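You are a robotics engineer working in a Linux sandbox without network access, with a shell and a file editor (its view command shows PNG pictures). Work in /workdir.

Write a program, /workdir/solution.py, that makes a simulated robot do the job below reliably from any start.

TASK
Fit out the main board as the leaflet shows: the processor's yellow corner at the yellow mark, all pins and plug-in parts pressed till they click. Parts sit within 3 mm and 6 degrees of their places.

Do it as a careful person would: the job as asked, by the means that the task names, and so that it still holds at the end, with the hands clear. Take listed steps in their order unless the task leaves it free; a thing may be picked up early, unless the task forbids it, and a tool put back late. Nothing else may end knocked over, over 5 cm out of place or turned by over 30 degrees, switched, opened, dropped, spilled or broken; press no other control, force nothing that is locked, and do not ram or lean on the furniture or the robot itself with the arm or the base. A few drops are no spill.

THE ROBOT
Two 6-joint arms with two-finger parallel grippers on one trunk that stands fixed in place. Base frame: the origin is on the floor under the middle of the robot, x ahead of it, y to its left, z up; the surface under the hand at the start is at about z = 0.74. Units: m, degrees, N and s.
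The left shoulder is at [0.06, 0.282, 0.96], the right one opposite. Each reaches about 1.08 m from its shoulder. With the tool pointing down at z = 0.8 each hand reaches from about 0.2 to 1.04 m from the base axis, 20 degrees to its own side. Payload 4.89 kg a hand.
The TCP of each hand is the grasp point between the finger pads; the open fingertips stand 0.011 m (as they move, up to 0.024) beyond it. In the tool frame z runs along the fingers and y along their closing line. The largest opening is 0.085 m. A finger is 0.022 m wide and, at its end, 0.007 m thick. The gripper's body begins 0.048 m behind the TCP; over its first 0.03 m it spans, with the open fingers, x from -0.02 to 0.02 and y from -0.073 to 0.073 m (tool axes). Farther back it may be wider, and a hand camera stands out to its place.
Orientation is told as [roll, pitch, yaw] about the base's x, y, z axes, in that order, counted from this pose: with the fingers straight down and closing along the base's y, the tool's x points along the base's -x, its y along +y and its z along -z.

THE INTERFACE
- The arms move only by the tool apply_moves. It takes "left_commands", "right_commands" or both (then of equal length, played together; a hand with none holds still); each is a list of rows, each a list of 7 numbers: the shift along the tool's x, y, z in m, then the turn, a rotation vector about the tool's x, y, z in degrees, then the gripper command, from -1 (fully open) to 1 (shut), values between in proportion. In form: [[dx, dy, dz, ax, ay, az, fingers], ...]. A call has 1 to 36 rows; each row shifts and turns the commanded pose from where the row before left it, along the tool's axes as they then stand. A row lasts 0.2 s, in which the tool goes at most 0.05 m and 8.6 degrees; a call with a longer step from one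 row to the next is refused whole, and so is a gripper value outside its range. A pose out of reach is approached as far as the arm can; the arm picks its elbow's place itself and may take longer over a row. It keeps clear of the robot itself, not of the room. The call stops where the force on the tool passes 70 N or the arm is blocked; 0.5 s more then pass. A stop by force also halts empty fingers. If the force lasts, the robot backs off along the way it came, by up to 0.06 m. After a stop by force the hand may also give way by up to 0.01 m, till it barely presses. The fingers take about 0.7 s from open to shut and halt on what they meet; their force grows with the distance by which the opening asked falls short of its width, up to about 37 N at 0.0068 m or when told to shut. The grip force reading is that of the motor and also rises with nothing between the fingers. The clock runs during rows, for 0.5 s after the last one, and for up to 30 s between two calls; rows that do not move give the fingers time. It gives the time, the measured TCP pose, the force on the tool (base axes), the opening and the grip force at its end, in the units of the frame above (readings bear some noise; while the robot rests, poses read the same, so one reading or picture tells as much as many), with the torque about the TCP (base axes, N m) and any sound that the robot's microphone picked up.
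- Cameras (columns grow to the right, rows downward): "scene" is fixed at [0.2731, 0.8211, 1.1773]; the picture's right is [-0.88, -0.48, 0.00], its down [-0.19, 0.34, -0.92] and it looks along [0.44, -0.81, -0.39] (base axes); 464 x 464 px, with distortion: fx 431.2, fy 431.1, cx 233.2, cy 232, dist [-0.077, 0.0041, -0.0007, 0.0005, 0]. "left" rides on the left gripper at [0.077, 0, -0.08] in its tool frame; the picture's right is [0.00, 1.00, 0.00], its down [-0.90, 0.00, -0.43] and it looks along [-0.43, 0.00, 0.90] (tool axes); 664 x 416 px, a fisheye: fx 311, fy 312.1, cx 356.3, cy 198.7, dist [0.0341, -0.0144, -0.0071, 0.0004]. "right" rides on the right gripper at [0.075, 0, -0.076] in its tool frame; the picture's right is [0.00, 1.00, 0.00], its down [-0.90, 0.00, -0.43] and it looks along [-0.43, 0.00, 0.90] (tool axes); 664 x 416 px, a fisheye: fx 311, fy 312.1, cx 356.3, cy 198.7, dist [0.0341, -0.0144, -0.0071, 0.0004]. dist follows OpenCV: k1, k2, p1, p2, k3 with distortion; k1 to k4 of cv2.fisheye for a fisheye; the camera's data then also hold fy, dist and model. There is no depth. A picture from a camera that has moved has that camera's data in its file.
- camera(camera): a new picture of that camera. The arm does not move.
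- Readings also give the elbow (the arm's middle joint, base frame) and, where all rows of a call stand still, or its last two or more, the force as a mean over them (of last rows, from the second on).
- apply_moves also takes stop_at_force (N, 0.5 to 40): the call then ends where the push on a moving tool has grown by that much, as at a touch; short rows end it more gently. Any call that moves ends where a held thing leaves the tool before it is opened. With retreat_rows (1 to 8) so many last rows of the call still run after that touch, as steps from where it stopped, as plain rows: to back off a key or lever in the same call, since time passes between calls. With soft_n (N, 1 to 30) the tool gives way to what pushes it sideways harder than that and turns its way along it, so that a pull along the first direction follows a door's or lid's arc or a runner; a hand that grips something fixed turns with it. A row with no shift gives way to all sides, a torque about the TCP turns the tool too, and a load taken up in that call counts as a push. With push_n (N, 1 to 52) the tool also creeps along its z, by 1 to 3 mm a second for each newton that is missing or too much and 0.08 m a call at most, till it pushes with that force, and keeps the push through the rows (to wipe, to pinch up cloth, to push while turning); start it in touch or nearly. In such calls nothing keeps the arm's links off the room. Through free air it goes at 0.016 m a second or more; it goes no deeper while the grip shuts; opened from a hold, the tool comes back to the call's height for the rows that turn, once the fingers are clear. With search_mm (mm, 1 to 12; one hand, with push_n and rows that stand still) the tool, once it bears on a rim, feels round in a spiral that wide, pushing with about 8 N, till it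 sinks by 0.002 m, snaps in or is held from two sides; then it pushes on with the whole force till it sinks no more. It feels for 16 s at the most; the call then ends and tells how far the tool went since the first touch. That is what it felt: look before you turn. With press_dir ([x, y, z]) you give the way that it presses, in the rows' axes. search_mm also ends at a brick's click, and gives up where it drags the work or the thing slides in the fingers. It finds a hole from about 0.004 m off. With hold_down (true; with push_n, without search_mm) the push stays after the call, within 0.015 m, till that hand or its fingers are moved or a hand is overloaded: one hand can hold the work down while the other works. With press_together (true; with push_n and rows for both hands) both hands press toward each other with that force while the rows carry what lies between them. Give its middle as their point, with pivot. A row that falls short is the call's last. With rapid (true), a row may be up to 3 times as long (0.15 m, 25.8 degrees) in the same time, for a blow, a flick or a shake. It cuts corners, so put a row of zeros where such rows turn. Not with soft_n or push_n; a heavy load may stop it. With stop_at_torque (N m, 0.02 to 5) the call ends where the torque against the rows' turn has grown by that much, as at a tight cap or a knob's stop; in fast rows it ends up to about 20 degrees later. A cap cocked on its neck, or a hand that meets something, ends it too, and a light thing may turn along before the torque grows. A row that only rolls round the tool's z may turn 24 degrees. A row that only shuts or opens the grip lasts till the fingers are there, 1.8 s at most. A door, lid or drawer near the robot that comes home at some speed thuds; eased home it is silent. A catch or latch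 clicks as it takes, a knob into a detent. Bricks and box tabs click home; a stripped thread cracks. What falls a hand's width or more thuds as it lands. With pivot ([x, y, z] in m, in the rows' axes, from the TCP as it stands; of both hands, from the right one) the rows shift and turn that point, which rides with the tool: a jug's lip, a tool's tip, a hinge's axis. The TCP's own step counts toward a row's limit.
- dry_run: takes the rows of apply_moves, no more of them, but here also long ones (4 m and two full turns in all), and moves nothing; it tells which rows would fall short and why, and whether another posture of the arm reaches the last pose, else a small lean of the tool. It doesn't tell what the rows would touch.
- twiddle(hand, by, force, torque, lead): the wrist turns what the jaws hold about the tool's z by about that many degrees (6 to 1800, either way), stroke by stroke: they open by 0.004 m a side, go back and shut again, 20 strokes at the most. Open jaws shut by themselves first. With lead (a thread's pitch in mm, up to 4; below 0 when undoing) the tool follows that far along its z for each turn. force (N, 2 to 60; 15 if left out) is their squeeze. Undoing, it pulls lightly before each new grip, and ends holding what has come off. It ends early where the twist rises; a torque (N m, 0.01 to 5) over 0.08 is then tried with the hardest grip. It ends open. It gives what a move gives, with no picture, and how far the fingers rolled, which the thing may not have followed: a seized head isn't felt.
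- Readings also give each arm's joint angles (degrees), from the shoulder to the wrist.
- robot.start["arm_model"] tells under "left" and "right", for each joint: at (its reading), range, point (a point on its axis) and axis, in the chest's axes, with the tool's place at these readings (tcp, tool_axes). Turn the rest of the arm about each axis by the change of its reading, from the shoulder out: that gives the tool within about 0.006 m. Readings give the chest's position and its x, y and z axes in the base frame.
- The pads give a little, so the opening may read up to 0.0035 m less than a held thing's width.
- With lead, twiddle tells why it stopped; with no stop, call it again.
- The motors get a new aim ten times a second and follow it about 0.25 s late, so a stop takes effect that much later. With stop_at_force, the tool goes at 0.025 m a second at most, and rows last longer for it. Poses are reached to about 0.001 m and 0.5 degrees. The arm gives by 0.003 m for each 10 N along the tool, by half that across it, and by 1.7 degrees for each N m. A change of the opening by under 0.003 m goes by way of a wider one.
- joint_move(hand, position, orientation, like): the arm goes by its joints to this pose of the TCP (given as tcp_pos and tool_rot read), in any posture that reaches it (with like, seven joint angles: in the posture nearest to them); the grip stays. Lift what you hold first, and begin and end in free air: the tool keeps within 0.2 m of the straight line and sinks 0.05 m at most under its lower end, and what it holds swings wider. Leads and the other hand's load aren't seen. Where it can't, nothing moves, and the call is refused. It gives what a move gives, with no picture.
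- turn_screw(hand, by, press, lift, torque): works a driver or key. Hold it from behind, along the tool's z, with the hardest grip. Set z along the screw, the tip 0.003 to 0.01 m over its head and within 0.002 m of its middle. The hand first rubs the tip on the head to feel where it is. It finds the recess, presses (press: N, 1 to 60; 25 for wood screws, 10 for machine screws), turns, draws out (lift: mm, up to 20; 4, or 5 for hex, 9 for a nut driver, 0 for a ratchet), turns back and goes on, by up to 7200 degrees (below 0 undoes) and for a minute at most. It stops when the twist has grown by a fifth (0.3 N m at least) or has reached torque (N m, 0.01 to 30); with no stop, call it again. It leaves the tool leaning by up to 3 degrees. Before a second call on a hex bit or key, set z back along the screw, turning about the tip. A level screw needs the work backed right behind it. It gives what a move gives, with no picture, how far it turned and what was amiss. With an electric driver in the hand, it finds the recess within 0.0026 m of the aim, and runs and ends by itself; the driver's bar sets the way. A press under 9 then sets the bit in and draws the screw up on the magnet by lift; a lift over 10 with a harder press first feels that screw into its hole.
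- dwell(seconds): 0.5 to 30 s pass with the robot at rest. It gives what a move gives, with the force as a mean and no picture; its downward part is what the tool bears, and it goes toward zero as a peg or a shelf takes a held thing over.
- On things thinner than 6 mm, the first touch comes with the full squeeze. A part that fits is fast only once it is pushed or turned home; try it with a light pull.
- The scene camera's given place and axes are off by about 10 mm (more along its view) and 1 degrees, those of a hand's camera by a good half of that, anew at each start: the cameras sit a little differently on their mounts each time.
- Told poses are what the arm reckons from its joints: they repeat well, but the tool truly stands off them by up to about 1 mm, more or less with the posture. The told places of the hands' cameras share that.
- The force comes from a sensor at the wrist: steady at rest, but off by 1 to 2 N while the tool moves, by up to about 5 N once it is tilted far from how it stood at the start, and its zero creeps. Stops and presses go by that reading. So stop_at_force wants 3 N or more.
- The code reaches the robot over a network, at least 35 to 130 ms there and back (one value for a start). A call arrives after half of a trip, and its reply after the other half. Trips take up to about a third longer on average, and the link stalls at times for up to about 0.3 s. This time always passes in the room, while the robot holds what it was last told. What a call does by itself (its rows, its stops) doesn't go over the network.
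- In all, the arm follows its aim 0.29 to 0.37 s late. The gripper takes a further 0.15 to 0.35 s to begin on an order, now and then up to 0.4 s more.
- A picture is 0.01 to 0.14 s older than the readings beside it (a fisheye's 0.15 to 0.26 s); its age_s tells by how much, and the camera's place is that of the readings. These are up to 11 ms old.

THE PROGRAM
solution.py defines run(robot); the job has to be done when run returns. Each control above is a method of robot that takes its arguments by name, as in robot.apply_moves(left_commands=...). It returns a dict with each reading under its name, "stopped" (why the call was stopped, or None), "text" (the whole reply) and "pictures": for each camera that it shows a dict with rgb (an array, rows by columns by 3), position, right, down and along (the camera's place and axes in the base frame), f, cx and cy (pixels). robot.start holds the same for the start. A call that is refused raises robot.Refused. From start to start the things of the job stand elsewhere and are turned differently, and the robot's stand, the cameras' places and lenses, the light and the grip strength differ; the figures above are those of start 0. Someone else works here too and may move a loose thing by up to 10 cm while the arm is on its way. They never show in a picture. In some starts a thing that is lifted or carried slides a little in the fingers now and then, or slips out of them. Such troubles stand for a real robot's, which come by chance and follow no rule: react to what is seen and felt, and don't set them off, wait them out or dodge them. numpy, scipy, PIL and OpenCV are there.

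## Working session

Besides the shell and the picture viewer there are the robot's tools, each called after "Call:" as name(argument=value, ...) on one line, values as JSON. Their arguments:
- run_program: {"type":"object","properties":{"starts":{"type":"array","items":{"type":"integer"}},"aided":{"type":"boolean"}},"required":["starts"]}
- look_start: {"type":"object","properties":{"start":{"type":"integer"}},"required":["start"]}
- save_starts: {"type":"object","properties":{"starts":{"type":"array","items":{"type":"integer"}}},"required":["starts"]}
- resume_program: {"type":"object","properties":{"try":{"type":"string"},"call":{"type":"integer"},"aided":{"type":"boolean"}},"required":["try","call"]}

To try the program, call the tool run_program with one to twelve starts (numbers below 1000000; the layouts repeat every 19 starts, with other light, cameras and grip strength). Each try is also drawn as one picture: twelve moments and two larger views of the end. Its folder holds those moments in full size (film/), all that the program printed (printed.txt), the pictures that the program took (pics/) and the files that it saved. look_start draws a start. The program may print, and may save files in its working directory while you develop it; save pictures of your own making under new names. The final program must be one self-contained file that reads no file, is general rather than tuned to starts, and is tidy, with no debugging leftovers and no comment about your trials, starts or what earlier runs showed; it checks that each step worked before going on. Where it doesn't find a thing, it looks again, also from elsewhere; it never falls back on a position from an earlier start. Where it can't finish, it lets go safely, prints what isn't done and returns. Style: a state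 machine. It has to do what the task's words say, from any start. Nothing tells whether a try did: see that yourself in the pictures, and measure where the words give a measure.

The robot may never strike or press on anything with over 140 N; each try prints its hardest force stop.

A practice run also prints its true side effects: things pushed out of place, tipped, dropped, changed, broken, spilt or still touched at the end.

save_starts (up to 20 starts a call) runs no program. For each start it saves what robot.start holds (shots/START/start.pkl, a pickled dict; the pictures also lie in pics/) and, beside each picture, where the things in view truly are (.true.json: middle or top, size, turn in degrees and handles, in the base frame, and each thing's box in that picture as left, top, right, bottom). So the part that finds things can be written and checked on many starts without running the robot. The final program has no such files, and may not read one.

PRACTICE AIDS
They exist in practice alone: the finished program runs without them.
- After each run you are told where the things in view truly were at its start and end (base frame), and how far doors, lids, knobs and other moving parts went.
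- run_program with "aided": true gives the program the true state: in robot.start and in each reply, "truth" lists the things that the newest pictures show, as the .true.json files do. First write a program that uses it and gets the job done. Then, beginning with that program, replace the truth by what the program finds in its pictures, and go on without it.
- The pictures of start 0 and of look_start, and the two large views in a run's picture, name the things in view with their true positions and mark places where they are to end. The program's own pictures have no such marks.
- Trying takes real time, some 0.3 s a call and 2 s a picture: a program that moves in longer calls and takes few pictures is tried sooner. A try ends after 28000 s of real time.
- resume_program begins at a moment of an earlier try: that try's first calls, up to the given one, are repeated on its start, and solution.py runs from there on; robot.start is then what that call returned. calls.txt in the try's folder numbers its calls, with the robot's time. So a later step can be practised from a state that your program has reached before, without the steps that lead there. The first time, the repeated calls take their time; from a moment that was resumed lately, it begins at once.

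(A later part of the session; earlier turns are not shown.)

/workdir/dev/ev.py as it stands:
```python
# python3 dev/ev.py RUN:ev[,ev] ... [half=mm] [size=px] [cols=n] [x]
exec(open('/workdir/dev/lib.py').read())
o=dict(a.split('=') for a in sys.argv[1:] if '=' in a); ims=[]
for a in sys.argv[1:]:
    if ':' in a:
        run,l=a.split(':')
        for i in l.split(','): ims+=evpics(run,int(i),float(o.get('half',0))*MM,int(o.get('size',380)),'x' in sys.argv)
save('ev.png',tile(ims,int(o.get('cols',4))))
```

```bash
cd /workdir; awk '/CHOOSE/{on=($0 ~ /coin/)} on' runs/015_start31/log.txt | grep "sight\|plan" | head -8 | cut -c1-170; grep -n "sight" runs/015_start35/log.txt | sed -n 6,14p | cut -c1-150; sed -n '/#262 /,/#268 /p' runs/015_start32/log.txt | cut -c1-170;  sed -n '/#262 /,/#268 /p' runs/015_start32/calls.txt | head; sed -n '263,268p' runs/015_start32/calls.txt
```

```text
  652.6 #307    plan left 7.1 [w3 tip(0,-0,12) v4.1 t2 g6.5 s0.0 c4.8]
  661.9 #312    sight False held (0.3 -0.6 0.0)(-0.0 -0.0 0.1) ev36 score 0.24/30
  726.3 #350    plan None
  750.5 #354    sight True  (10.8 3.0 5.9)(-3.5 -6.6 -179.8) ev38 score 0.50/39
  750.5 #354    plan left 15.8 [w3 tip(0,-0,15) v2.7 t13 g6.5 s0.3 c12.1]
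  750.5 #354    plan left 15.8 [w3 tip(0,-0,15) v2.7 t13 g6.5 s0.3 c12.1]
  766.0 #360    sight True  (1.0 0.4 -0.9)(1.4 -0.0 0.5) ev39 score 0.50/39
  766.0 #360    plan left 20.5 [w3 tip(0,-0,17) v2.0 t14 g6.5 s0.1 c15.0]
120:  374.6 #173    sight True  (-0.1 -0.0 0.1)(-57.7 99.6 0.8) ev16 score 0.51/234 truth(1.2 -1.6 -1.0) tilt 90/90
124:  381.3 #176    sight True  (-0.3 0.0 0.3)(55.4 -95.6 -0.8) ev17 score 0.37/234 truth(-70.5 -9.6 -0.3) tilt 90/90
136:  409.1 #187    sight False  (-0.0 0.0 0.0)(0.0 0.0 0.0) ev18 score 0.02/159 truth(-70.5 -9.6 -0.3) tilt 90/90
144:  431.1 #197    sight True  (-0.3 0.1 0.4)(0.2 2.1 -0.5) ev20 score 0.55/131 truth(1.1 -0.3 0.3) tilt 90/90
174:  508.0 #231    sight True  (-1.8 0.7 0.5)(29.9 94.8 1.0) ev24 score 0.52/144 truth(-0.1 -0.5 -0.4) tilt 90/90
179:  518.7 #235    sight True  (0.1 0.1 0.1)(-1.8 -4.4 -0.2) ev25 score 0.54/211 truth(-0.1 -0.6 -0.5) tilt 90/90
183:  525.2 #238    sight True  (0.2 0.0 0.1)(0.2 -0.1 0.1) ev26 score 0.56/212 truth(-0.3 -0.6 -0.6) tilt 90/90
195:  550.9 #249    sight True  (1.8 0.3 -0.5)(1.4 4.4 -1.8) ev27 score 0.50/103 truth(0.9 -0.9 -0.1) tilt 90/90
225:  623.1 #283    sight True  (-0.5 1.0 1.7)(2.7 0.4 0.6) ev31 score 0.66/533 truth(-0.1 -1.0 -0.2) tilt 7/7
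  564.1 #262   CARRY  
  564.1 #262   ALIGN  w28 tip(-0,0,7) v6.7 t0 g6.5 s0.0 c1.4
  582.1 #267   RECOVER the right hand fell short: None 
  582.1 #267   CARRY  
  582.1 #267   ALIGN  w28 tip(-0,0,7) v6.7 t0 g6.5 s0.0 c1.4
  594.7 #273    anchor (0.3 -0.5 0.0)(0.0 0.0 -0.0) ['(-0.0 -0.0 0.4)(-0.1 -0.1 -0.0)', '(-0.7 0.4 -0.1)(0.0 -0.1 0.0)'] elev [59, 24] dist [139, 201]
  594.7 #273    load True (0.0 -0.2 0.1)(-0.4 -0.1 -0.2) ev29 score 0.61/310 truth(0.1 -0.4 0.8) tilt 1/0
  594.7 #273   SEAT  
  600.4 #275      l 7 {'stop_at_force': 4} moved (0.1 0.5 -6.5) at (0.3 -0.3 0.5)(-0.3 0.0 -0.0) F (-1.1 0.6 3.2) op 28.1/0.0  
  602.5 #276      l 7 {'push_n': 13, 'soft_n': 2} moved (-0.4 0.6 -1.0) at (-0.0 0.2 -0.5)(-0.4 -0.1 -0.0) F (-1.8 -0.2 12.3) op 28.1/0.0  ['heard: snap']
  602.5 #276   RELEASE  
  604.6 #277      l 3 {} moved (0.0 0.0 0.0)  F (-0.3 0.2 0.1) op 41.3/41.1  
  606.7 #278   VERIFY  
  606.7 #280    anchor (0.1 0.0 0.0)(0.0 0.0 0.0) ['(0.0 0.0 0.2)(-0.0 -0.1 -0.0)', '(-0.7 0.4 -0.1)(0.1 -0.1 0.1)'] elev [63, 26] dist [157, 204]
  606.7 #280    fitted square heat sink beside 0.1 height -0.5 tilt 0.6 (0.0 -0.1 -0.7)(-0.4 -0.4 0.2) ev30 score 0.64/412 truth(0.1 0.1 0.4) tilt 1/0
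  606.7 #280 == CHOOSE  [('switch', (-61, -52, 0.8))] cpu 119 mem 398
  606.7 #280   LOOK  
  606.7 #280    plan left 4.8 [w20 tip(0,-0,11) v5.5 t2 g6.5 s0.0 c3.2]
  612.6 #281      off by (-1.6 -0.9 -1.9)(0.2 -0.1 -0.3)
  616.5 #282      l 16 {} moved (241.6 97.2 -21.6)  F (1.4 -1.8 -1.5) op 40.8/41.1  
  616.5 #283   APPROACH  
  618.3 #284      l 3 {} moved (0.0 0.0 0.0)  F (1.8 -2.0 -1.7) op 32.9/32.6  
  622.1 #286    sight True  (-0.0 -0.3 1.0)(0.3 -1.1 0.0) ev31 score 0.62/251
  622.1 #286    plan left 4.9 [w20 tip(0,-0,11) v5.5 t3 g6.5 s0.0 c3.2]
  622.1 #286   PICK  
  626.9 #288      l 8 {'stop_at_force': 5} moved (1.3 1.5 -31.9)  F (-0.1 0.7 0.1) op 32.9/32.6  
  628.6 #289      l 3 {} moved (0.0 0.0 0.0)  F (-0.4 0.5 0.2) op 20.4/0.0  
  630.5 #290   CARRY  
  630.5 #290   ALIGN  w20 tip(0,-1,11) v5.5 t0 g6.5 s0.0 c1.6
  642.2 #295    anchor (0.6 0.3 0.0)(0.0 0.0 -0.0) ['(-0.0 -0.0 0.3)(0.1 -0.0 0.0)', '(0.7 -0.3 -0.6)(-0.0 0.1 0.2)'] elev [60, 18] dist [143, 202]
  642.2 #295    load True (0.1 -0.2 -0.6)(-0.2 0.1 0.2) ev32 score 0.37/92
  642.2 #295   SEAT  
  648.0 #297      l 10 {'stop_at_force': 4} moved (0.0 0.5 -11.7) at (-0.1 0.4 -0.1)(0.0 0.1 -0.0) F (0.1 -0.1 -1.9) op 19.9/0.0 stopped in row 10 (left hand): TOUCH; the
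  648.0 #297   RELEASE  
  649.7 #298      l 3 {} moved (0.1 -0.1 0.5)  F (-0.1 0.3 0.6) op 33.1/32.9  
  651.8 #299   VERIFY  
  651.8 #301    anchor (-0.2 -0.1 0.0)(0.0 0.0 0.1) ['(0.0 -0.0 0.3)(0.1 -0.2 0.0)', '(0.6 -0.3 -0.7)(-0.1 0.1 0.2)'] elev [64, 20] dist [163, 204]
  651.8 #301    fitted switch beside 0.4 height 1.0 tilt 0.5 (0.2 -0.2 1.0)(-0.2 -0.4 -1.0) ev33 score 0.55/156
  651.8 #301 == CHOOSE  [('buzzer', (-27, 58, 1.0))] cpu 124 mem 398
  651.8 #301   LOOK  
  651.8 #301    plan left 8.1 [w14 tip(-8,-4,9) v7.1 t0 g6.5 s0.0 c5.3]
  662.4 #304   APPROACH  
  664.2 #305      l 3 {} moved (0.0 0.0 0.1)  F (0.9 -1.8 -0.9) op 27.1/26.6  
  668.8 #307    sight True  (0.1 0.2 1.1)(0.0 0.3 -19.4) ev34 score 0.57/105
  668.8 #307    plan left 7.7 [w14 tip(-8,-4,9) v7.1 t1 g6.5 s0.0 c4.9]
  668.8 #307   APPROACH  
  672.0 #309    sight True  (-0.0 0.0 0.1)(-0.6 -0.4 -0.5) ev35 score 0.58/150
  672.0 #309    plan left 7.5 [w14 tip(-8,-4,9) v7.1 t0 g6.5 s0.0 c4.7]
  672.0 #309   PICK  
  678.0 #311      l 8 {'stop_at_force': 5} moved (0.6 -0.2 -32.1)  F (-0.4 0.6 0.3) op 27.1/26.6  
  679.9 #312      l 3 {} moved (0.0 0.0 0.0)  F (-0.3 0.7 0.3) op 13.9/0.0  
  681.8 #313   CARRY  
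  681.8 #313   ALIGN  w14 tip(-8,-5,9) v7.1 t0 g6.5 s0.0 c2.8
  691.7 #318    anchor (-0.4 0.1 0.0)(0.0 0.0 -0.1) ['(-0.0 -0.0 0.4)(0.0 -0.0 0.0)', '(-1.1 1.6 -0.4)(-0.1 -0.1 0.0)'] elev [63, 20] dist [137, 197]
  691.7 #318    load True (-0.4 0.7 -0.7)(0.1 0.1 -0.0) ev36 score 0.40/45
  691.7 #318   SEAT  
  697.5 #320      l 10 {'stop_at_force': 4} moved (0.4 0.2 -11.1) at (0.2 0.2 0.2)(-0.0 0.0 -0.1) F (0.1 0.5 0.1) op 13.9/0.0 stopped in row 10 (left hand): TOUCH; the co
  697.5 #320   RELEASE  
  699.4 #321      l 3 {} moved (-0.3 -0.1 0.5)  F (0.1 0.2 0.4) op 26.8/26.9  
  701.5 #322   VERIFY  
  701.5 #324    anchor (0.3 0.2 0.0)(0.0 0.0 -0.0) ['(0.0 -0.0 0.4)(-0.1 -0.1 -0.0)', '(-0.8 1.6 -0.4)(0.0 -0.1 -0.1)'] elev [66, 21] dist [158, 199]
  701.5 #324    fitted buzzer beside 0.1 height 0.6 tilt 0.7 (0.1 0.0 0.5)(-0.4 -0.6 0.0) ev37 score 0.44/77
  701.5 #324 == CHOOSE  [('coin cell', (-99, -20, 0.6))] cpu 132 mem 398
  701.5 #324   LOOK  
  701.5 #324    plan left 6.9 [w3 tip(-0,0,12) v4.1 t1 g6.5 s0.0 c4.7]
  706.0 #326   APPROACH  
  708.0 #327      l 3 {} moved (0.0 -0.1 0.0)  F (0.5 1.6 -0.3) op 16.8/16.2  
  711.0 #329    sight True held (-0.7 0.5 1.5)(0.0 1.2 -0.4) ev38 score 0.48/45
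  711.0 #329    plan left 6.3 [w3 tip(-0,0,12) v4.1 t0 g6.5 s0.0 c4.0]
  711.0 #329   PICK  
  715.5 #331      l 7 {'stop_at_force': 5} moved (-0.4 0.9 -28.3)  F (0.4 0.1 0.0) op 16.8/16.2  
  717.2 #332      l 3 {} moved (0.1 0.0 0.0)  F (0.4 0.1 -0.1) op 3.2/0.0  
  719.4 #333   CARRY  
  719.4 #333   ALIGN  w3 tip(-0,-0,12) v4.1 t0 g6.5 s0.0 c2.3
  734.2 #338      off by (1.2 -0.1 1.9)(0.2 0.1 -0.1)
  734.2 #339    anchor (0.2 0.1 0.0)(0.0 0.0 -0.1) ['(0.0 -0.0 0.6)(0.0 0.0 -0.0)', '(-0.6 0.3 -0.2)(-0.1 0.0 0.1)'] elev [60, 24] dist [144, 201]
  734.2 #339    load False (0.0 0.0 0.0)(0.0 0.0 0.0) ev39 score 0.10/21
  734.2 #339   ALIGN  w3 tip(-0,-0,12) v4.1 t0 g6.5 s0.0 c2.3
  736.6 #342    anchor (0.2 -0.1 0.0)(0.0 0.0 -0.0) ['(0.0 0.0 0.5)(-0.1 0.1 0.0)', '(-0.4 0.3 -0.2)(-0.0 0.0 0.0)'] elev [60, 24] dist [143, 202]
  736.6 #342    load False (0.0 -0.0 0.0)(0.0 0.0 0.0) ev40 score 0.10/21
  736.6 #342   ALIGN  w3 tip(-0,-0,12) v4.1 t0 g6.5 s0.0 c2.3
  744.1 #346    anchor (0.0 0.1 0.0)(0.0 0.0 -0.0) ['(0.0 0.0 0.5)(-0.1 0.0 0.0)', '(-0.5 1.0 -0.4)(0.0 -0.1 -0.1)'] elev [60, 18] dist [143, 196]
  744.1 #346    load True (0.2 0.9 0.2)(0.0 -0.0 0.0) ev41 score 0.35/19
  744.1 #346   SEAT  
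  748.8 #348      l 11 {'stop_at_force': 4} moved (0.7 0.1 -6.3) at (0.0 0.2 6.9)(0.1 0.3 -0.2) F (0.1 0.6 -1.3) op 3.2/0.0 stopped in row 8 (left hand): TOUCH; the comma
  750.9 #349      l 7 {'push_n': 13, 'soft_n': 2} moved (0.2 -0.1 -6.6) at (0.2 0.1 0.3)(0.1 0.3 -0.2) F (-2.5 1.7 10.4) op 3.2/0.0  ['heard: snap']
  750.9 #349   RELEASE  
  753.0 #350      l 3 {} moved (-0.1 0.0 0.0)  F (-0.4 0.1 -0.4) op 16.1/16.2  
  754.9 #351   VERIFY  
  754.9 #353    anchor (-0.4 -0.1 0.0)(0.0 0.0 0.0) ['(0.0 -0.0 0.4)(-0.0 0.0 0.0)', '(-0.9 0.9 -0.4)(-0.0 -0.1 -0.0)'] elev [62, 19] dist [152, 198]
  754.9 #353    fitted coin cell beside 0.2 height -0.1 tilt 1.0 (0.1 0.2 -0.1)(-0.4 1.0 -0.4) ev42 score 0.53/38
  754.9 #353 == CHOOSE  [('disk module', (-97, -79, 0.7))] cpu 138 mem 398
  754.9 #353   LOOK  
  754.9 #353    plan left 3.2 [w6 tip(-0,-0,21) v10.3 t1 g6.5 s0.0 c2.1]
  760.8 #355   APPROACH  
  762.2 #356      l 3 {} moved (0.0 0.0 0.0)  F (0.6 1.2 0.2) op 19.9/19.4  
  765.7 #358    sight True held (0.3 1.3 1.8)(0.5 -0.6 -0.8) ev43 score 0.48/225 truth(0.1 -1.2 -0.4) tilt 0/0
  765.7 #358    plan left 3.2 [w6 tip(-0,-0,21) v10.3 t0 g6.5 s0.0 c2.1]
  765.7 #358   PICK  
  770.7 #360      l 9 {'stop_at_force': 5} moved (0.6 0.0 -39.2)  F (0.0 0.1 -0.1) op 19.9/19.4  
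  772.4 #361      l 3 {} moved (0.0 0.0 0.0)  F (0.0 0.4 -0.1) op 6.5/0.0  
  774.3 #362   CARRY  
  774.3 #362   ALIGN  w6 tip(-0,-0,20) v10.3 t0 g6.5 s0.0 c1.1
  788.5 #368    anchor (0.2 0.0 0.0)(0.0 0.0 -0.0) ['(0.0 0.0 0.7)(0.0 0.1 -0.0)', '(0.4 0.3 0.2)(0.2 0.1 -0.0)'] elev [61, 28] dist [151, 189]
  788.5 #368    load True (-0.1 0.1 -0.6)(0.6 0.3 -0.4) ev44 score 0.65/144 truth(0.0 -0.9 0.8) tilt 1/1
  788.5 #368   SEAT  
  793.1 #370      l 9 {'stop_at_force': 4} moved (0.2 -0.3 -9.9) at (-0.2 -0.4 0.5)(0.1 -0.1 0.1) F (-0.1 -0.2 -1.5) op 6.5/0.0 stopped in row 9 (left hand): TOUCH; the c
  793.1 #370   RELEASE  
  794.8 #371      l 3 {} moved (0.1 0.2 0.7)  F (0.3 0.5 0.0) op 19.9/19.5  
  797.1 #372   VERIFY  
  797.1 #374    anchor (-0.0 -0.0 0.0)(0.0 0.0 0.1) ['(0.0 0.0 0.6)(-0.1 0.0 0.0)', '(0.6 0.5 0.1)(0.2 0.1 -0.1)'] elev [67, 29] dist [178, 192]
  797.1 #374    fitted disk module beside 0.2 height 0.1 tilt 0.7 (0.2 0.0 0.0)(-0.2 -0.7 -0.3) ev45 score 0.68/201 truth(0.1 -1.2 0.7) tilt 1/0
  797.1 #374 == CHOOSE  [('boot stick', (-99, -47, 0.7))] cpu 141 mem 398
  797.1 #374   LOOK  
  797.1 #374    plan left 4.8 [w16 tip(0,0,20) v9.5 t1 g6.5 s0.0 c3.4]
  806.6 #377   APPROACH  
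  808.4 #378      l 3 {} moved (-0.1 0.0 0.0)  F (0.9 0.2 -0.8) op 28.8/29.0  
  811.6 #380    sight True held (-0.9 -1.3 0.7)(-0.5 0.1 1.3) ev46 score 0.67/193 truth(-0.6 -0.5 0.1) tilt 0/0
  811.6 #380    plan left 4.0 [w16 tip(0,0,20) v9.5 t0 g6.5 s0.0 c2.6]
  811.6 #380   PICK  
  816.9 #382      l 9 {'stop_at_force': 5} moved (0.8 -0.2 -39.9)  F (-0.1 0.3 0.0) op 28.8/29.0  
  818.8 #383      l 3 {} moved (-0.1 0.1 0.1)  F (0.2 1.1 0.4) op 16.1/0.0  
  820.7 #384   CARRY  
  820.7 #384   ALIGN  w16 tip(-0,0,20) v9.5 t0 g6.5 s0.0 c1.4
  829.5 #389    anchor (0.3 -0.7 0.0)(0.0 0.0 -0.1) ['(-0.0 0.0 0.2)(0.1 -0.1 0.0)', '(-0.5 -0.3 0.3)(0.0 -0.0 0.1)'] elev [62, 28] dist [151, 199]
  829.5 #389    load True (0.2 0.1 0.3)(0.5 -0.5 0.0) ev47 score 0.59/125 truth(-0.6 -0.1 -0.0) tilt 1/1
  829.5 #389   SEAT  
  834.0 #391      l 10 {'stop_at_force': 4} moved (-0.3 0.2 -5.1) at (0.5 0.2 5.9)(-0.1 -0.2 -0.2) F (0.1 0.2 -0.7) op 16.1/0.0 stopped in row 7 (left hand): TOUCH; the c
  836.0 #392      l 7 {'push_n': 13, 'soft_n': 2} moved (0.0 -0.1 -5.4) at (0.3 0.1 0.5)(-0.1 0.1 -0.2) F (0.0 -0.7 9.7) op 16.1/0.0  ['heard: snap']
  836.0 #392   RELEASE  
  838.2 #393      l 3 {} moved (0.0 0.1 0.0)  F (0.1 0.2 0.6) op 29.3/29.1  
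  840.5 #394   VERIFY  
  840.5 #396    anchor (0.1 -0.2 0.0)(0.0 0.0 0.1) ['(0.0 0.0 0.9)(0.1 -0.0 0.0)', '(-0.4 -0.5 0.2)(0.0 -0.1 0.2)'] elev [66, 30] dist [173, 202]
  840.5 #396    fitted boot stick beside 0.5 height 0.3 tilt 1.5 (0.2 0.4 0.3)(0.1 1.5 0.7) ev48 score 0.74/168 truth(-1.0 -0.1 0.5) tilt 1/2
  840.5 #396 == CHOOSE  [('security module', (-59, -79, 0.7))] cpu 146 mem 398
  840.5 #396   LOOK  
  840.5 #396    plan left 8.0 [w6 tip(-0,-0,20) v4.2 t3 g6.5 s0.0 c4.5]
  845.1 #397      l 10 {} moved (18.2 139.6 -18.9)  F (0.6 -1.0 -0.2) op 28.8/29.1  
  845.1 #398   APPROACH  
  846.7 #399      l 3 {} moved (-0.1 0.0 0.0)  F (0.7 -1.1 -0.6) op 19.9/19.4  
  850.1 #401    sight True held (-0.1 -0.3 0.9)(-1.3 -3.1 0.2) ev49 score 0.60/221 truth(-0.0 -0.5 0.2) tilt 0/0
  850.1 #401    plan left 7.2 [w6 tip(-0,-0,20) v4.2 t0 g6.5 s0.0 c3.7]
  850.1 #401   PICK  
  854.7 #403      l 7 {'stop_at_force': 5} moved (0.5 0.0 -27.2)  F (-0.2 0.4 0.4) op 19.9/19.4  
  856.6 #404      l 3 {} moved (0.0 0.0 0.1)  F (0.1 0.5 0.5) op 6.7/0.0  
  858.5 #405   CARRY  
  858.5 #405   ALIGN  w6 tip(-0,-0,21) v4.2 t0 g4.0 s0.0 c3.4
  872.9 #411    anchor (-0.5 1.5 0.0)(0.0 0.0 -0.2) ['(0.0 -0.0 0.5)(-0.1 -0.1 -0.0)', '(0.5 0.8 -0.1)(0.0 0.0 -0.0)'] elev [62, 32] dist [151, 178]
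  872.9 #411    load True (-0.5 0.8 0.1)(-0.2 0.6 -0.2) ev50 score 0.60/101 truth(0.3 -1.7 0.7) tilt 1/1
  872.9 #411   SEAT  
  877.7 #413      l 10 {'stop_at_force': 4} moved (-0.1 -0.1 -10.6) at (-0.4 -0.3 0.5)(-0.2 0.1 0.1) F (0.7 0.4 0.2) op 6.5/0.0 stopped in row 10 (left hand): TOUCH; the 
  877.7 #413   RELEASE  
  879.6 #414      l 3 {} moved (-0.1 0.1 0.7)  F (0.3 0.6 0.3) op 14.9/14.5  
  881.5 #415   VERIFY  
  881.5 #417    anchor (-0.1 -0.2 0.0)(0.0 0.0 -0.0) ['(-0.0 0.0 0.5)(-0.0 0.0 0.0)', '(0.4 0.5 -0.1)(0.1 0.0 -0.1)'] elev [64, 34] dist [168, 182]
  881.5 #417    fitted security module beside 0.1 height 0.4 tilt 0.7 (-0.0 -0.0 0.3)(-0.3 -0.6 -0.5) ev51 score 0.60/172 truth(-0.5 -1.2 0.4) tilt 1/0
  881.5 #417 == CHOOSE  [('memory card', (35, -50, 0.9))] cpu 149 mem 398
  881.5 #417   LOOK  
  881.5 #417    plan right 2.9 [w3 tip(0,-0,12) v8.6 t2 g6.5 s0.0 c2.1]
  887.2 #419   APPROACH  
  889.3 #420      r 3 {} moved (0.0 0.0 0.1)  F (-2.4 -0.5 -0.1) op 16.8/16.5  
  892.5 #422    sight True held (0.4 0.6 0.2)(-0.1 1.6 -0.0) ev52 score 0.32/410 truth(0.2 -0.2 0.5) tilt 0/0
  892.5 #422    plan right 2.6 [w3 tip(0,-0,12) v8.6 t0 g6.5 s0.0 c1.7]
  892.5 #422   PICK  
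  897.5 #424      r 9 {'stop_at_force': 5} moved (0.5 -0.8 -38.1)  F (0.3 0.0 0.3) op 16.8/16.5  
  899.2 #425      r 3 {} moved (-0.3 0.0 0.0)  F (-1.7 0.1 0.4) op 3.6/0.0  
  901.1 #426   CARRY  
  901.1 #426   ALIGN  w3 tip(0,0,12) v8.6 t0 g6.5 s0.0 c0.9
  913.6 #432    anchor (0.1 -0.4 0.0)(0.0 0.0 0.0) ['(0.0 -0.0 0.1)(0.0 -0.0 0.0)', '(-0.3 -0.2 -0.1)(0.1 0.1 0.1)'] elev [59, 23] dist [139, 180]
  913.6 #432    load True (0.3 0.4 0.1)(0.0 -0.6 0.0) ev53 score 0.57/370 truth(0.1 -0.6 0.8) tilt 1/0
  913.6 #432   SEAT  
  918.8 #434      r 8 {'stop_at_force': 4} moved (-0.4 0.3 -8.8) at (-0.0 -0.1 -0.2)(0.2 0.1 0.0) F (1.2 -0.9 -1.1) op 3.6/0.0 stopped in row 8 (right hand): TOUCH; the c
  918.8 #434   RELEASE  
  920.5 #435      r 3 {} moved (0.1 0.0 0.9)  F (0.4 -0.1 0.6) op 16.8/16.6  
  922.8 #436   VERIFY  
  922.8 #438    anchor (0.1 0.0 0.0)(0.0 0.0 0.0) ['(0.0 0.0 0.1)(-0.0 -0.1 -0.0)', '(-0.4 -0.1 -0.2)(0.1 0.0 0.1)'] elev [64, 25] dist [166, 182]
  922.8 #438    fitted memory card beside 0.1 height -0.2 tilt 0.2 (-0.0 -0.0 -0.2)(-0.0 -0.2 0.0) ev54 score 0.55/394 truth(-0.3 -0.6 1.2) tilt 0/0
  922.8 #438 == CHOOSE  [('memory card', (35, -74, 0.9))] cpu 155 mem 398
  922.8 #438   LOOK  
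  922.8 #438    plan right 4.2 [w3 tip(0,-0,12) v8.6 t3 g6.5 s0.0 c1.8]
  931.7 #441   APPROACH  
  934.7 #443    sight True held (0.9 0.5 0.7)(0.4 -2.6 0.0) ev55 score 0.50/394 truth(-0.0 -0.5 -0.7) tilt 0/0
  934.7 #443    plan right 4.1 [w3 tip(0,-0,12) v8.6 t0 g6.5 s0.0 c1.7]
  934.7 #443   PICK  
  939.8 #445      r 9 {'stop_at_force': 5} moved (0.2 0.1 -40.0)  F (0.3 0.2 0.7) op 16.8/16.6  
  941.7 #446      r 3 {} moved (-0.1 -0.1 0.0)  F (-0.5 0.0 0.4) op 3.6/0.0  
  943.6 #447   CARRY  
  943.6 #447   ALIGN  w3 tip(0,0,11) v8.6 t0 g4.0 s0.0 c2.4
  953.6 #452    anchor (0.1 -0.1 0.0)(0.0 0.0 0.0) ['(-0.0 -0.0 0.2)(-0.0 -0.1 -0.0)', '(-0.0 0.2 -0.2)(0.2 0.6 -0.0)'] elev [59, 23] dist [139, 200]
  953.6 #452    load True (0.5 0.1 -0.8)(-0.2 -1.0 0.0) ev56 score 0.52/302 truth(-0.6 -0.6 0.8) tilt 1/1
  953.6 #452   SEAT  
  959.0 #454      r 8 {'stop_at_force': 4} moved (0.1 0.5 -9.0) at (-0.2 0.5 -0.1)(0.3 -0.4 0.2) F (-0.4 0.9 -0.3) op 3.6/0.0 stopped in row 8 (right hand): TOUCH; the co
  959.0 #454   RELEASE  
  960.9 #455      r 3 {} moved (0.3 0.2 1.1)  F (-0.4 -0.1 0.5) op 12.0/11.6  
  963.2 #456   VERIFY  
  963.2 #458    anchor (0.0 0.2 0.0)(0.0 0.0 -0.0) ['(0.0 0.0 0.1)(0.0 -0.0 0.0)', '(-0.3 0.5 -0.0)(0.0 0.3 -0.1)'] elev [64, 25] dist [166, 203]
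  963.2 #458    fitted memory card beside 0.5 height 0.1 tilt 0.3 (-0.2 0.3 -0.1)(-0.2 0.2 0.1) ev57 score 0.56/314 truth(-0.3 -1.1 1.1) tilt 0/0
  963.2 #458 == CHOOSE  [('sound card', (-102, 38, 0.7))] cpu 159 mem 398
  963.2 #458   LOOK  
  963.2 #458    plan right 12.9 [w56 tip(6,31,28) v6.2 t6 g6.5 s0.0 c5.0] HO [w2 tip(0,-1,46) v6.2 t0 g6.5 s0.0 c1.9]
  974.0 #461   APPROACH  
  976.0 #462      r 3 {} moved (0.1 0.0 0.1)  F (0.1 1.1 1.6) op 69.1/69.0  
  979.8 #464    sight True  (0.2 -0.4 1.6)(0.1 -0.3 -0.3) ev58 score 0.46/452 truth(-0.4 0.3 -0.8) tilt 90/90
  979.8 #464    plan right 12.4 [w56 tip(9,30,28) v8.4 t6 g6.5 s0.0 c4.5] HO [w2 tip(0,-1,46) v6.2 t0 g6.5 s0.0 c1.9]
  979.8 #464   PICK  
  984.9 #466      r 8 {'stop_at_force': 5} moved (-1.2 3.6 -33.5)  F (0.2 -0.1 0.5) op 69.1/69.0  
  987.5 #467      r 3 {} moved (0.0 0.0 0.0)  F (0.3 -0.1 0.6) op 55.9/0.0  
  989.4 #468   CARRY  
  989.4 #468   HAND_OVER  w2 tip(0,-1,46) v6.2 t0 g6.5 s0.0 c1.9
  991.5 #469      l 3 {} moved (0.0 0.0 0.0)  F (0.1 0.4 -0.1) op 12.0/11.6  
 1001.6 #471      off by (-0.0 0.9 -1.8)(0.2 -0.0 0.0)
 1003.3 #474    load True (0.8 0.9 -0.7)(-0.3 -0.4 -0.0) ev59 score 0.53/232 truth(-1.0 -0.5 1.2) tilt 48/48
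 1007.0 #476      l 6 {'stop_at_force': 4} moved (-4.0 -16.0 -14.3)  F (0.7 1.2 0.0) op 12.0/11.6  
 1008.9 #477      l 3 {} moved (0.0 0.1 -0.1)  F (0.8 1.4 -0.1) op 1.6/0.0  
 1010.6 #478      r 3 {} moved (0.0 0.0 0.0)  F (0.4 1.5 2.1) op 66.0/66.0  
 1014.1 #479   CARRY  
 1014.1 #479   ALIGN  w2 tip(0,-2,46) v6.2 t0 g6.5 s0.0 c1.9
 1025.9 #484    anchor (0.3 -0.5 0.0)(0.0 0.0 0.0) ['(-0.0 0.0 1.0)(0.1 -0.1 0.0)', '(0.4 -0.8 -0.3)(0.0 -0.0 0.1)'] elev [65, 18] dist [175, 200]
 1025.9 #484    load True (2.8 0.1 1.1)(0.3 0.4 -0.1) ev60 score 0.56/298 truth(-0.3 -0.3 -0.2) tilt 0/0
 1025.9 #484   ALIGN  w2 tip(0,-2,46) v6.2 t0 g6.5 s0.0 c1.9
 1028.4 #487    anchor (0.1 -0.0 0.0)(0.0 0.0 -0.0) ['(-0.0 0.0 1.1)(0.1 -0.2 0.0)', '(0.5 -0.9 -0.3)(-0.0 -0.0 -0.0)'] elev [64, 18] dist [176, 199]
 1028.4 #487    load True (0.2 0.1 -0.2)(0.1 -0.0 -0.1) ev61 score 0.57/310 truth(-0.6 0.2 0.1) tilt 0/0
 1028.4 #487   SEAT  
 1033.8 #489      l 11 {'stop_at_force': 4} moved (-1.1 1.0 -12.0) at (-0.7 -0.1 0.6)(-0.2 0.0 -0.2) F (-0.1 -0.6 -2.6) op 1.6/0.0 stopped in row 11 (left hand): TOUCH; t
 1033.8 #489   RELEASE  
 1035.5 #490      l 3 {} moved (-0.1 -0.1 1.0)  F (0.1 0.4 -0.2) op 14.9/14.6  
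 1037.4 #491   VERIFY  
 1037.4 #493    anchor (-0.0 -0.0 0.0)(0.0 0.0 0.0) ['(0.0 0.0 1.0)(0.1 -0.2 0.0)', '(0.5 -0.8 -0.4)(-0.0 0.0 -0.0)'] elev [66, 19] dist [192, 201]
 1037.4 #493    fitted sound card beside 0.8 height 0.5 tilt 0.1 (-0.7 0.2 0.4)(0.1 -0.0 -0.3) ev62 score 0.55/325 truth(-1.1 0.2 0.3) tilt 0/0
 1037.4 #493 == CHOOSE  [('network card', (-64, 66, 0.7))] cpu 166 mem 398
 1037.4 #493   LOOK  
 1037.4 #493    plan left 15.9 [w47 tip(4,-35,32) v4.2 t2 g6.5 s0.2 c6.8] HO [w2 tip(0,0,44) v7.0 t15 g6.5 s0.0 c3.2]
 1048.3 #496   APPROACH  
 1050.5 #497      l 3 {} moved (0.0 0.0 0.0)  F (0.4 0.1 -0.5) op 59.5/60.0  
 1054.1 #499    sight True  (-0.5 0.3 1.1)(-0.5 -0.3 -0.2) ev63 score 0.33/405 truth(-0.5 -0.8 -0.0) tilt 92/91
 1054.1 #499    plan left 14.2 [w47 tip(4,-30,32) v3.9 t14 g6.5 s0.0 c5.6] HO [w2 tip(0,-0,46) v5.8 t0 g6.5 s0.0 c2.6]
 1054.1 #499   PICK  
 1060.5 #501      l 6 {'stop_at_force': 5} moved (-5.3 -0.6 -23.7)  F (0.2 1.1 0.2) op 59.5/60.0  
 1063.0 #502      l 3 {} moved (0.1 0.0 0.1)  F (0.1 1.0 0.0) op 46.4/0.0  
 1064.9 #503   CARRY  
 1064.9 #503   HAND_OVER  w2 tip(0,-0,46) v5.8 t0 g6.5 s0.0 c2.6
 1067.2 #504      r 3 {} moved (0.0 0.0 0.0)  F (0.5 0.0 0.5) op 12.0/11.6  
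 1078.9 #509    load True (-0.7 -1.2 -0.5)(-1.3 -0.3 0.5) ev64 score 0.42/205 truth(-0.0 0.5 0.0) tilt 48/49
 1083.2 #511      r 6 {'stop_at_force': 4} moved (-11.6 12.0 -15.7)  F (0.1 1.0 1.6) op 12.0/11.6  
 1084.9 #512      r 3 {} moved (-0.1 0.2 0.0)  F (-0.3 1.5 2.2) op 1.6/0.0  
 1086.6 #513      l 3 {} moved (0.0 0.0 0.0)  F (0.6 0.2 -0.3) op 57.6/57.0  
 1090.1 #514   CARRY  
 1090.1 #514   ALIGN  w2 tip(0,-0,45) v5.8 t0 g6.5 s0.0 c2.6
 1105.1 #520    anchor (-0.2 -0.2 0.0)(0.0 0.0 -0.0) ['(0.0 0.0 0.2)(-0.0 -0.1 -0.0)', '(0.9 0.1 0.4)(0.1 0.1 -0.3)'] elev [65, 40] dist [169, 193]
 1105.1 #520    load True (1.0 0.2 -0.2)(0.1 0.4 0.1) ev65 score 0.43/173 truth(-0.9 -0.2 -0.2) tilt 0/0
 1105.1 #520   SEAT  
 1111.3 #522      r 10 {'stop_at_force': 4} moved (-0.8 0.2 -11.0) at (-0.9 0.3 1.1)(0.1 0.2 0.2) F (-0.7 0.0 -0.6) op 1.6/0.0 stopped in row 10 (right hand): TOUCH; the 
 1111.3 #522   RELEASE  
 1113.0 #523      r 3 {} moved (0.0 0.1 0.9)  F (0.2 -0.3 0.4) op 14.9/14.6  
 1115.0 #524   VERIFY  
 1115.0 #526    anchor (-0.0 -0.2 0.0)(0.0 0.0 0.1) ['(0.0 0.0 0.2)(0.0 -0.2 0.0)', '(0.5 -0.2 0.3)(-0.0 0.1 -0.2)'] elev [67, 41] dist [188, 197]
 1115.0 #526    fitted network card beside 0.7 height -0.3 tilt 0.9 (-0.5 -0.4 -0.5)(-0.2 -0.9 -0.6) ev66 score 0.40/235 truth(-0.3 0.9 1.3) tilt 1/0
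 1115.0 #526 == CHOOSE  [] cpu 175 mem 398
 1115.0 #526   REVIEW  
 1132.6 #532      off by (0.5 0.3 -2.0)(-0.1 0.0 -0.0)
 1141.5 #536    anchor (-0.8 0.9 0.0)(0.0 0.0 -0.0) ['(-0.0 -0.0 0.9)(-0.1 0.1 0.0)', '(-1.0 -0.4 0.4)(0.1 -0.1 -0.0)', '(-0.7 1.0 -0.5)(0.2 -0.1 0.1)', '(0.1 1.2 -0.1)(-
 1141.5 #536    fitted processor beside 0.0 height 0.0 tilt 0.0 (0.0 0.0 0.0)(0.0 0.0 0.0) ev67 score 0.00/0 truth(0.1 -0.3 0.0) tilt 0/0
 1141.5 #536    fitted cooler beside 0.3 height -0.3 tilt 0.0 (0.2 0.0 -0.3)(0.0 0.0 0.1) ev68 score 0.65/2484 truth(-0.2 -0.3 0.0) tilt 0/0
 1141.5 #536    fitted push pin beside 0.2 height 1.1 tilt 2.3 (-0.2 0.0 1.1)(2.1 1.0 -0.0) ev69 score 0.38/178 truth(0.2 -0.2 0.6) tilt 2/2
 1141.5 #536    fitted push pin beside 0.4 height 0.4 tilt 0.6 (-0.2 -0.4 0.4)(0.1 0.6 0.0) ev70 score 0.35/124 truth(0.7 -0.3 1.3) tilt 1/1
 1141.5 #536    fitted push pin beside 0.2 height 0.9 tilt 0.7 (-0.2 -0.0 0.9)(-0.3 0.6 0.0) ev71 score 0.35/144 truth(-0.3 -1.0 0.8) tilt 1/0
 1141.5 #536    fitted push pin beside 0.4 height 1.0 tilt 2.2 (-0.4 0.1 0.9)(0.4 2.2 -0.0) ev72 score 0.35/127 truth(0.0 -0.7 0.8) tilt 2/2
 1141.5 #536    fitted narrow heat sink beside 0.1 height -0.7 tilt 0.1 (-0.0 -0.0 -0.7)(-0.1 0.0 0.1) ev73 score 0.68/544 truth(0.3 -0.3 0.4) tilt 0/0
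 1141.5 #536    fitted square heat sink beside 0.2 height -0.5 tilt 0.5 (-0.2 0.1 -0.7)(0.4 0.4 0.0) ev74 score 0.63/864 truth(-0.1 -0.5 0.3) tilt 1/0
 1141.5 #536    fitted switch beside 0.2 height 1.2 tilt 0.9 (0.2 0.1 1.1)(0.4 -0.8 0.4) ev75 score 0.54/284
 1141.5 #536    fitted buzzer beside 0.2 height 0.7 tilt 0.7 (-0.0 0.2 0.6)(0.5 -0.5 -0.0) ev76 score 0.39/107
 1141.5 #536    fitted coin cell beside 0.2 height -0.2 tilt 0.4 (-0.1 0.0 -0.2)(-0.1 0.4 0.2) ev77 score 0.59/47
 1141.5 #536    fitted disk module beside 0.3 height 0.3 tilt 0.4 (0.1 -0.2 0.3)(-0.0 -0.3 0.6) ev78 score 0.64/277 truth(-0.3 -0.5 0.4) tilt 0/0
 1141.5 #536    fitted boot stick beside 0.5 height 0.4 tilt 1.2 (0.1 -0.4 0.3)(-0.6 1.0 -1.2) ev79 score 0.67/210 truth(0.2 -0.3 0.4) tilt 1/2
 1141.5 #536    fitted security module beside 0.5 height 0.3 tilt 1.3 (0.5 -0.0 0.2)(0.2 -1.3 0.3) ev80 score 0.58/242 truth(-0.4 -0.6 0.5) tilt 1/0
 1141.5 #536    fitted memory card beside 0.5 height 1.0 tilt 1.1 (0.3 0.2 0.9)(-0.1 -1.1 0.1) ev81 score 0.39/606 truth(0.0 -0.7 0.1) tilt 1/0
 1141.5 #536    fitted memory card beside 0.2 height -0.5 tilt 0.2 (0.0 0.1 -0.5)(-0.0 -0.2 0.1) ev82 score 0.47/508 truth(0.1 -0.7 1.5) tilt 0/0
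 1141.5 #536    fitted sound card beside 1.3 height 0.7 tilt 0.7 (-1.0 0.6 0.7)(0.7 -0.0 0.3) ev83 score 0.54/346 truth(0.2 -0.6 0.1) tilt 1/0
 1141.5 #536    fitted network card beside 0.9 height 0.8 tilt 0.2 (-0.9 -0.1 0.8)(-0.1 -0.1 0.1) ev84 score 0.40/494 truth(0.2 -0.2 -0.1) tilt 0/0
 1141.5 #536   FINISH  
 1158.6 #538      off by (-3.0 0.9 -0.3)(0.3 0.1 -0.3)
 1158.6 #538 END real 2019 cpu 188 mem 398
263 570.9 s apply_moves
264 572.6 s apply_moves
265 572.7 s camera
266 581.2 s apply_moves
267 582.1 s apply_moves
268 587.1 s apply_moves
```

```bash
cd /workdir; python3 dev/ev.py 015_start31:36,38 half=28 size=300 cols=5
```

```text
(no output)
```

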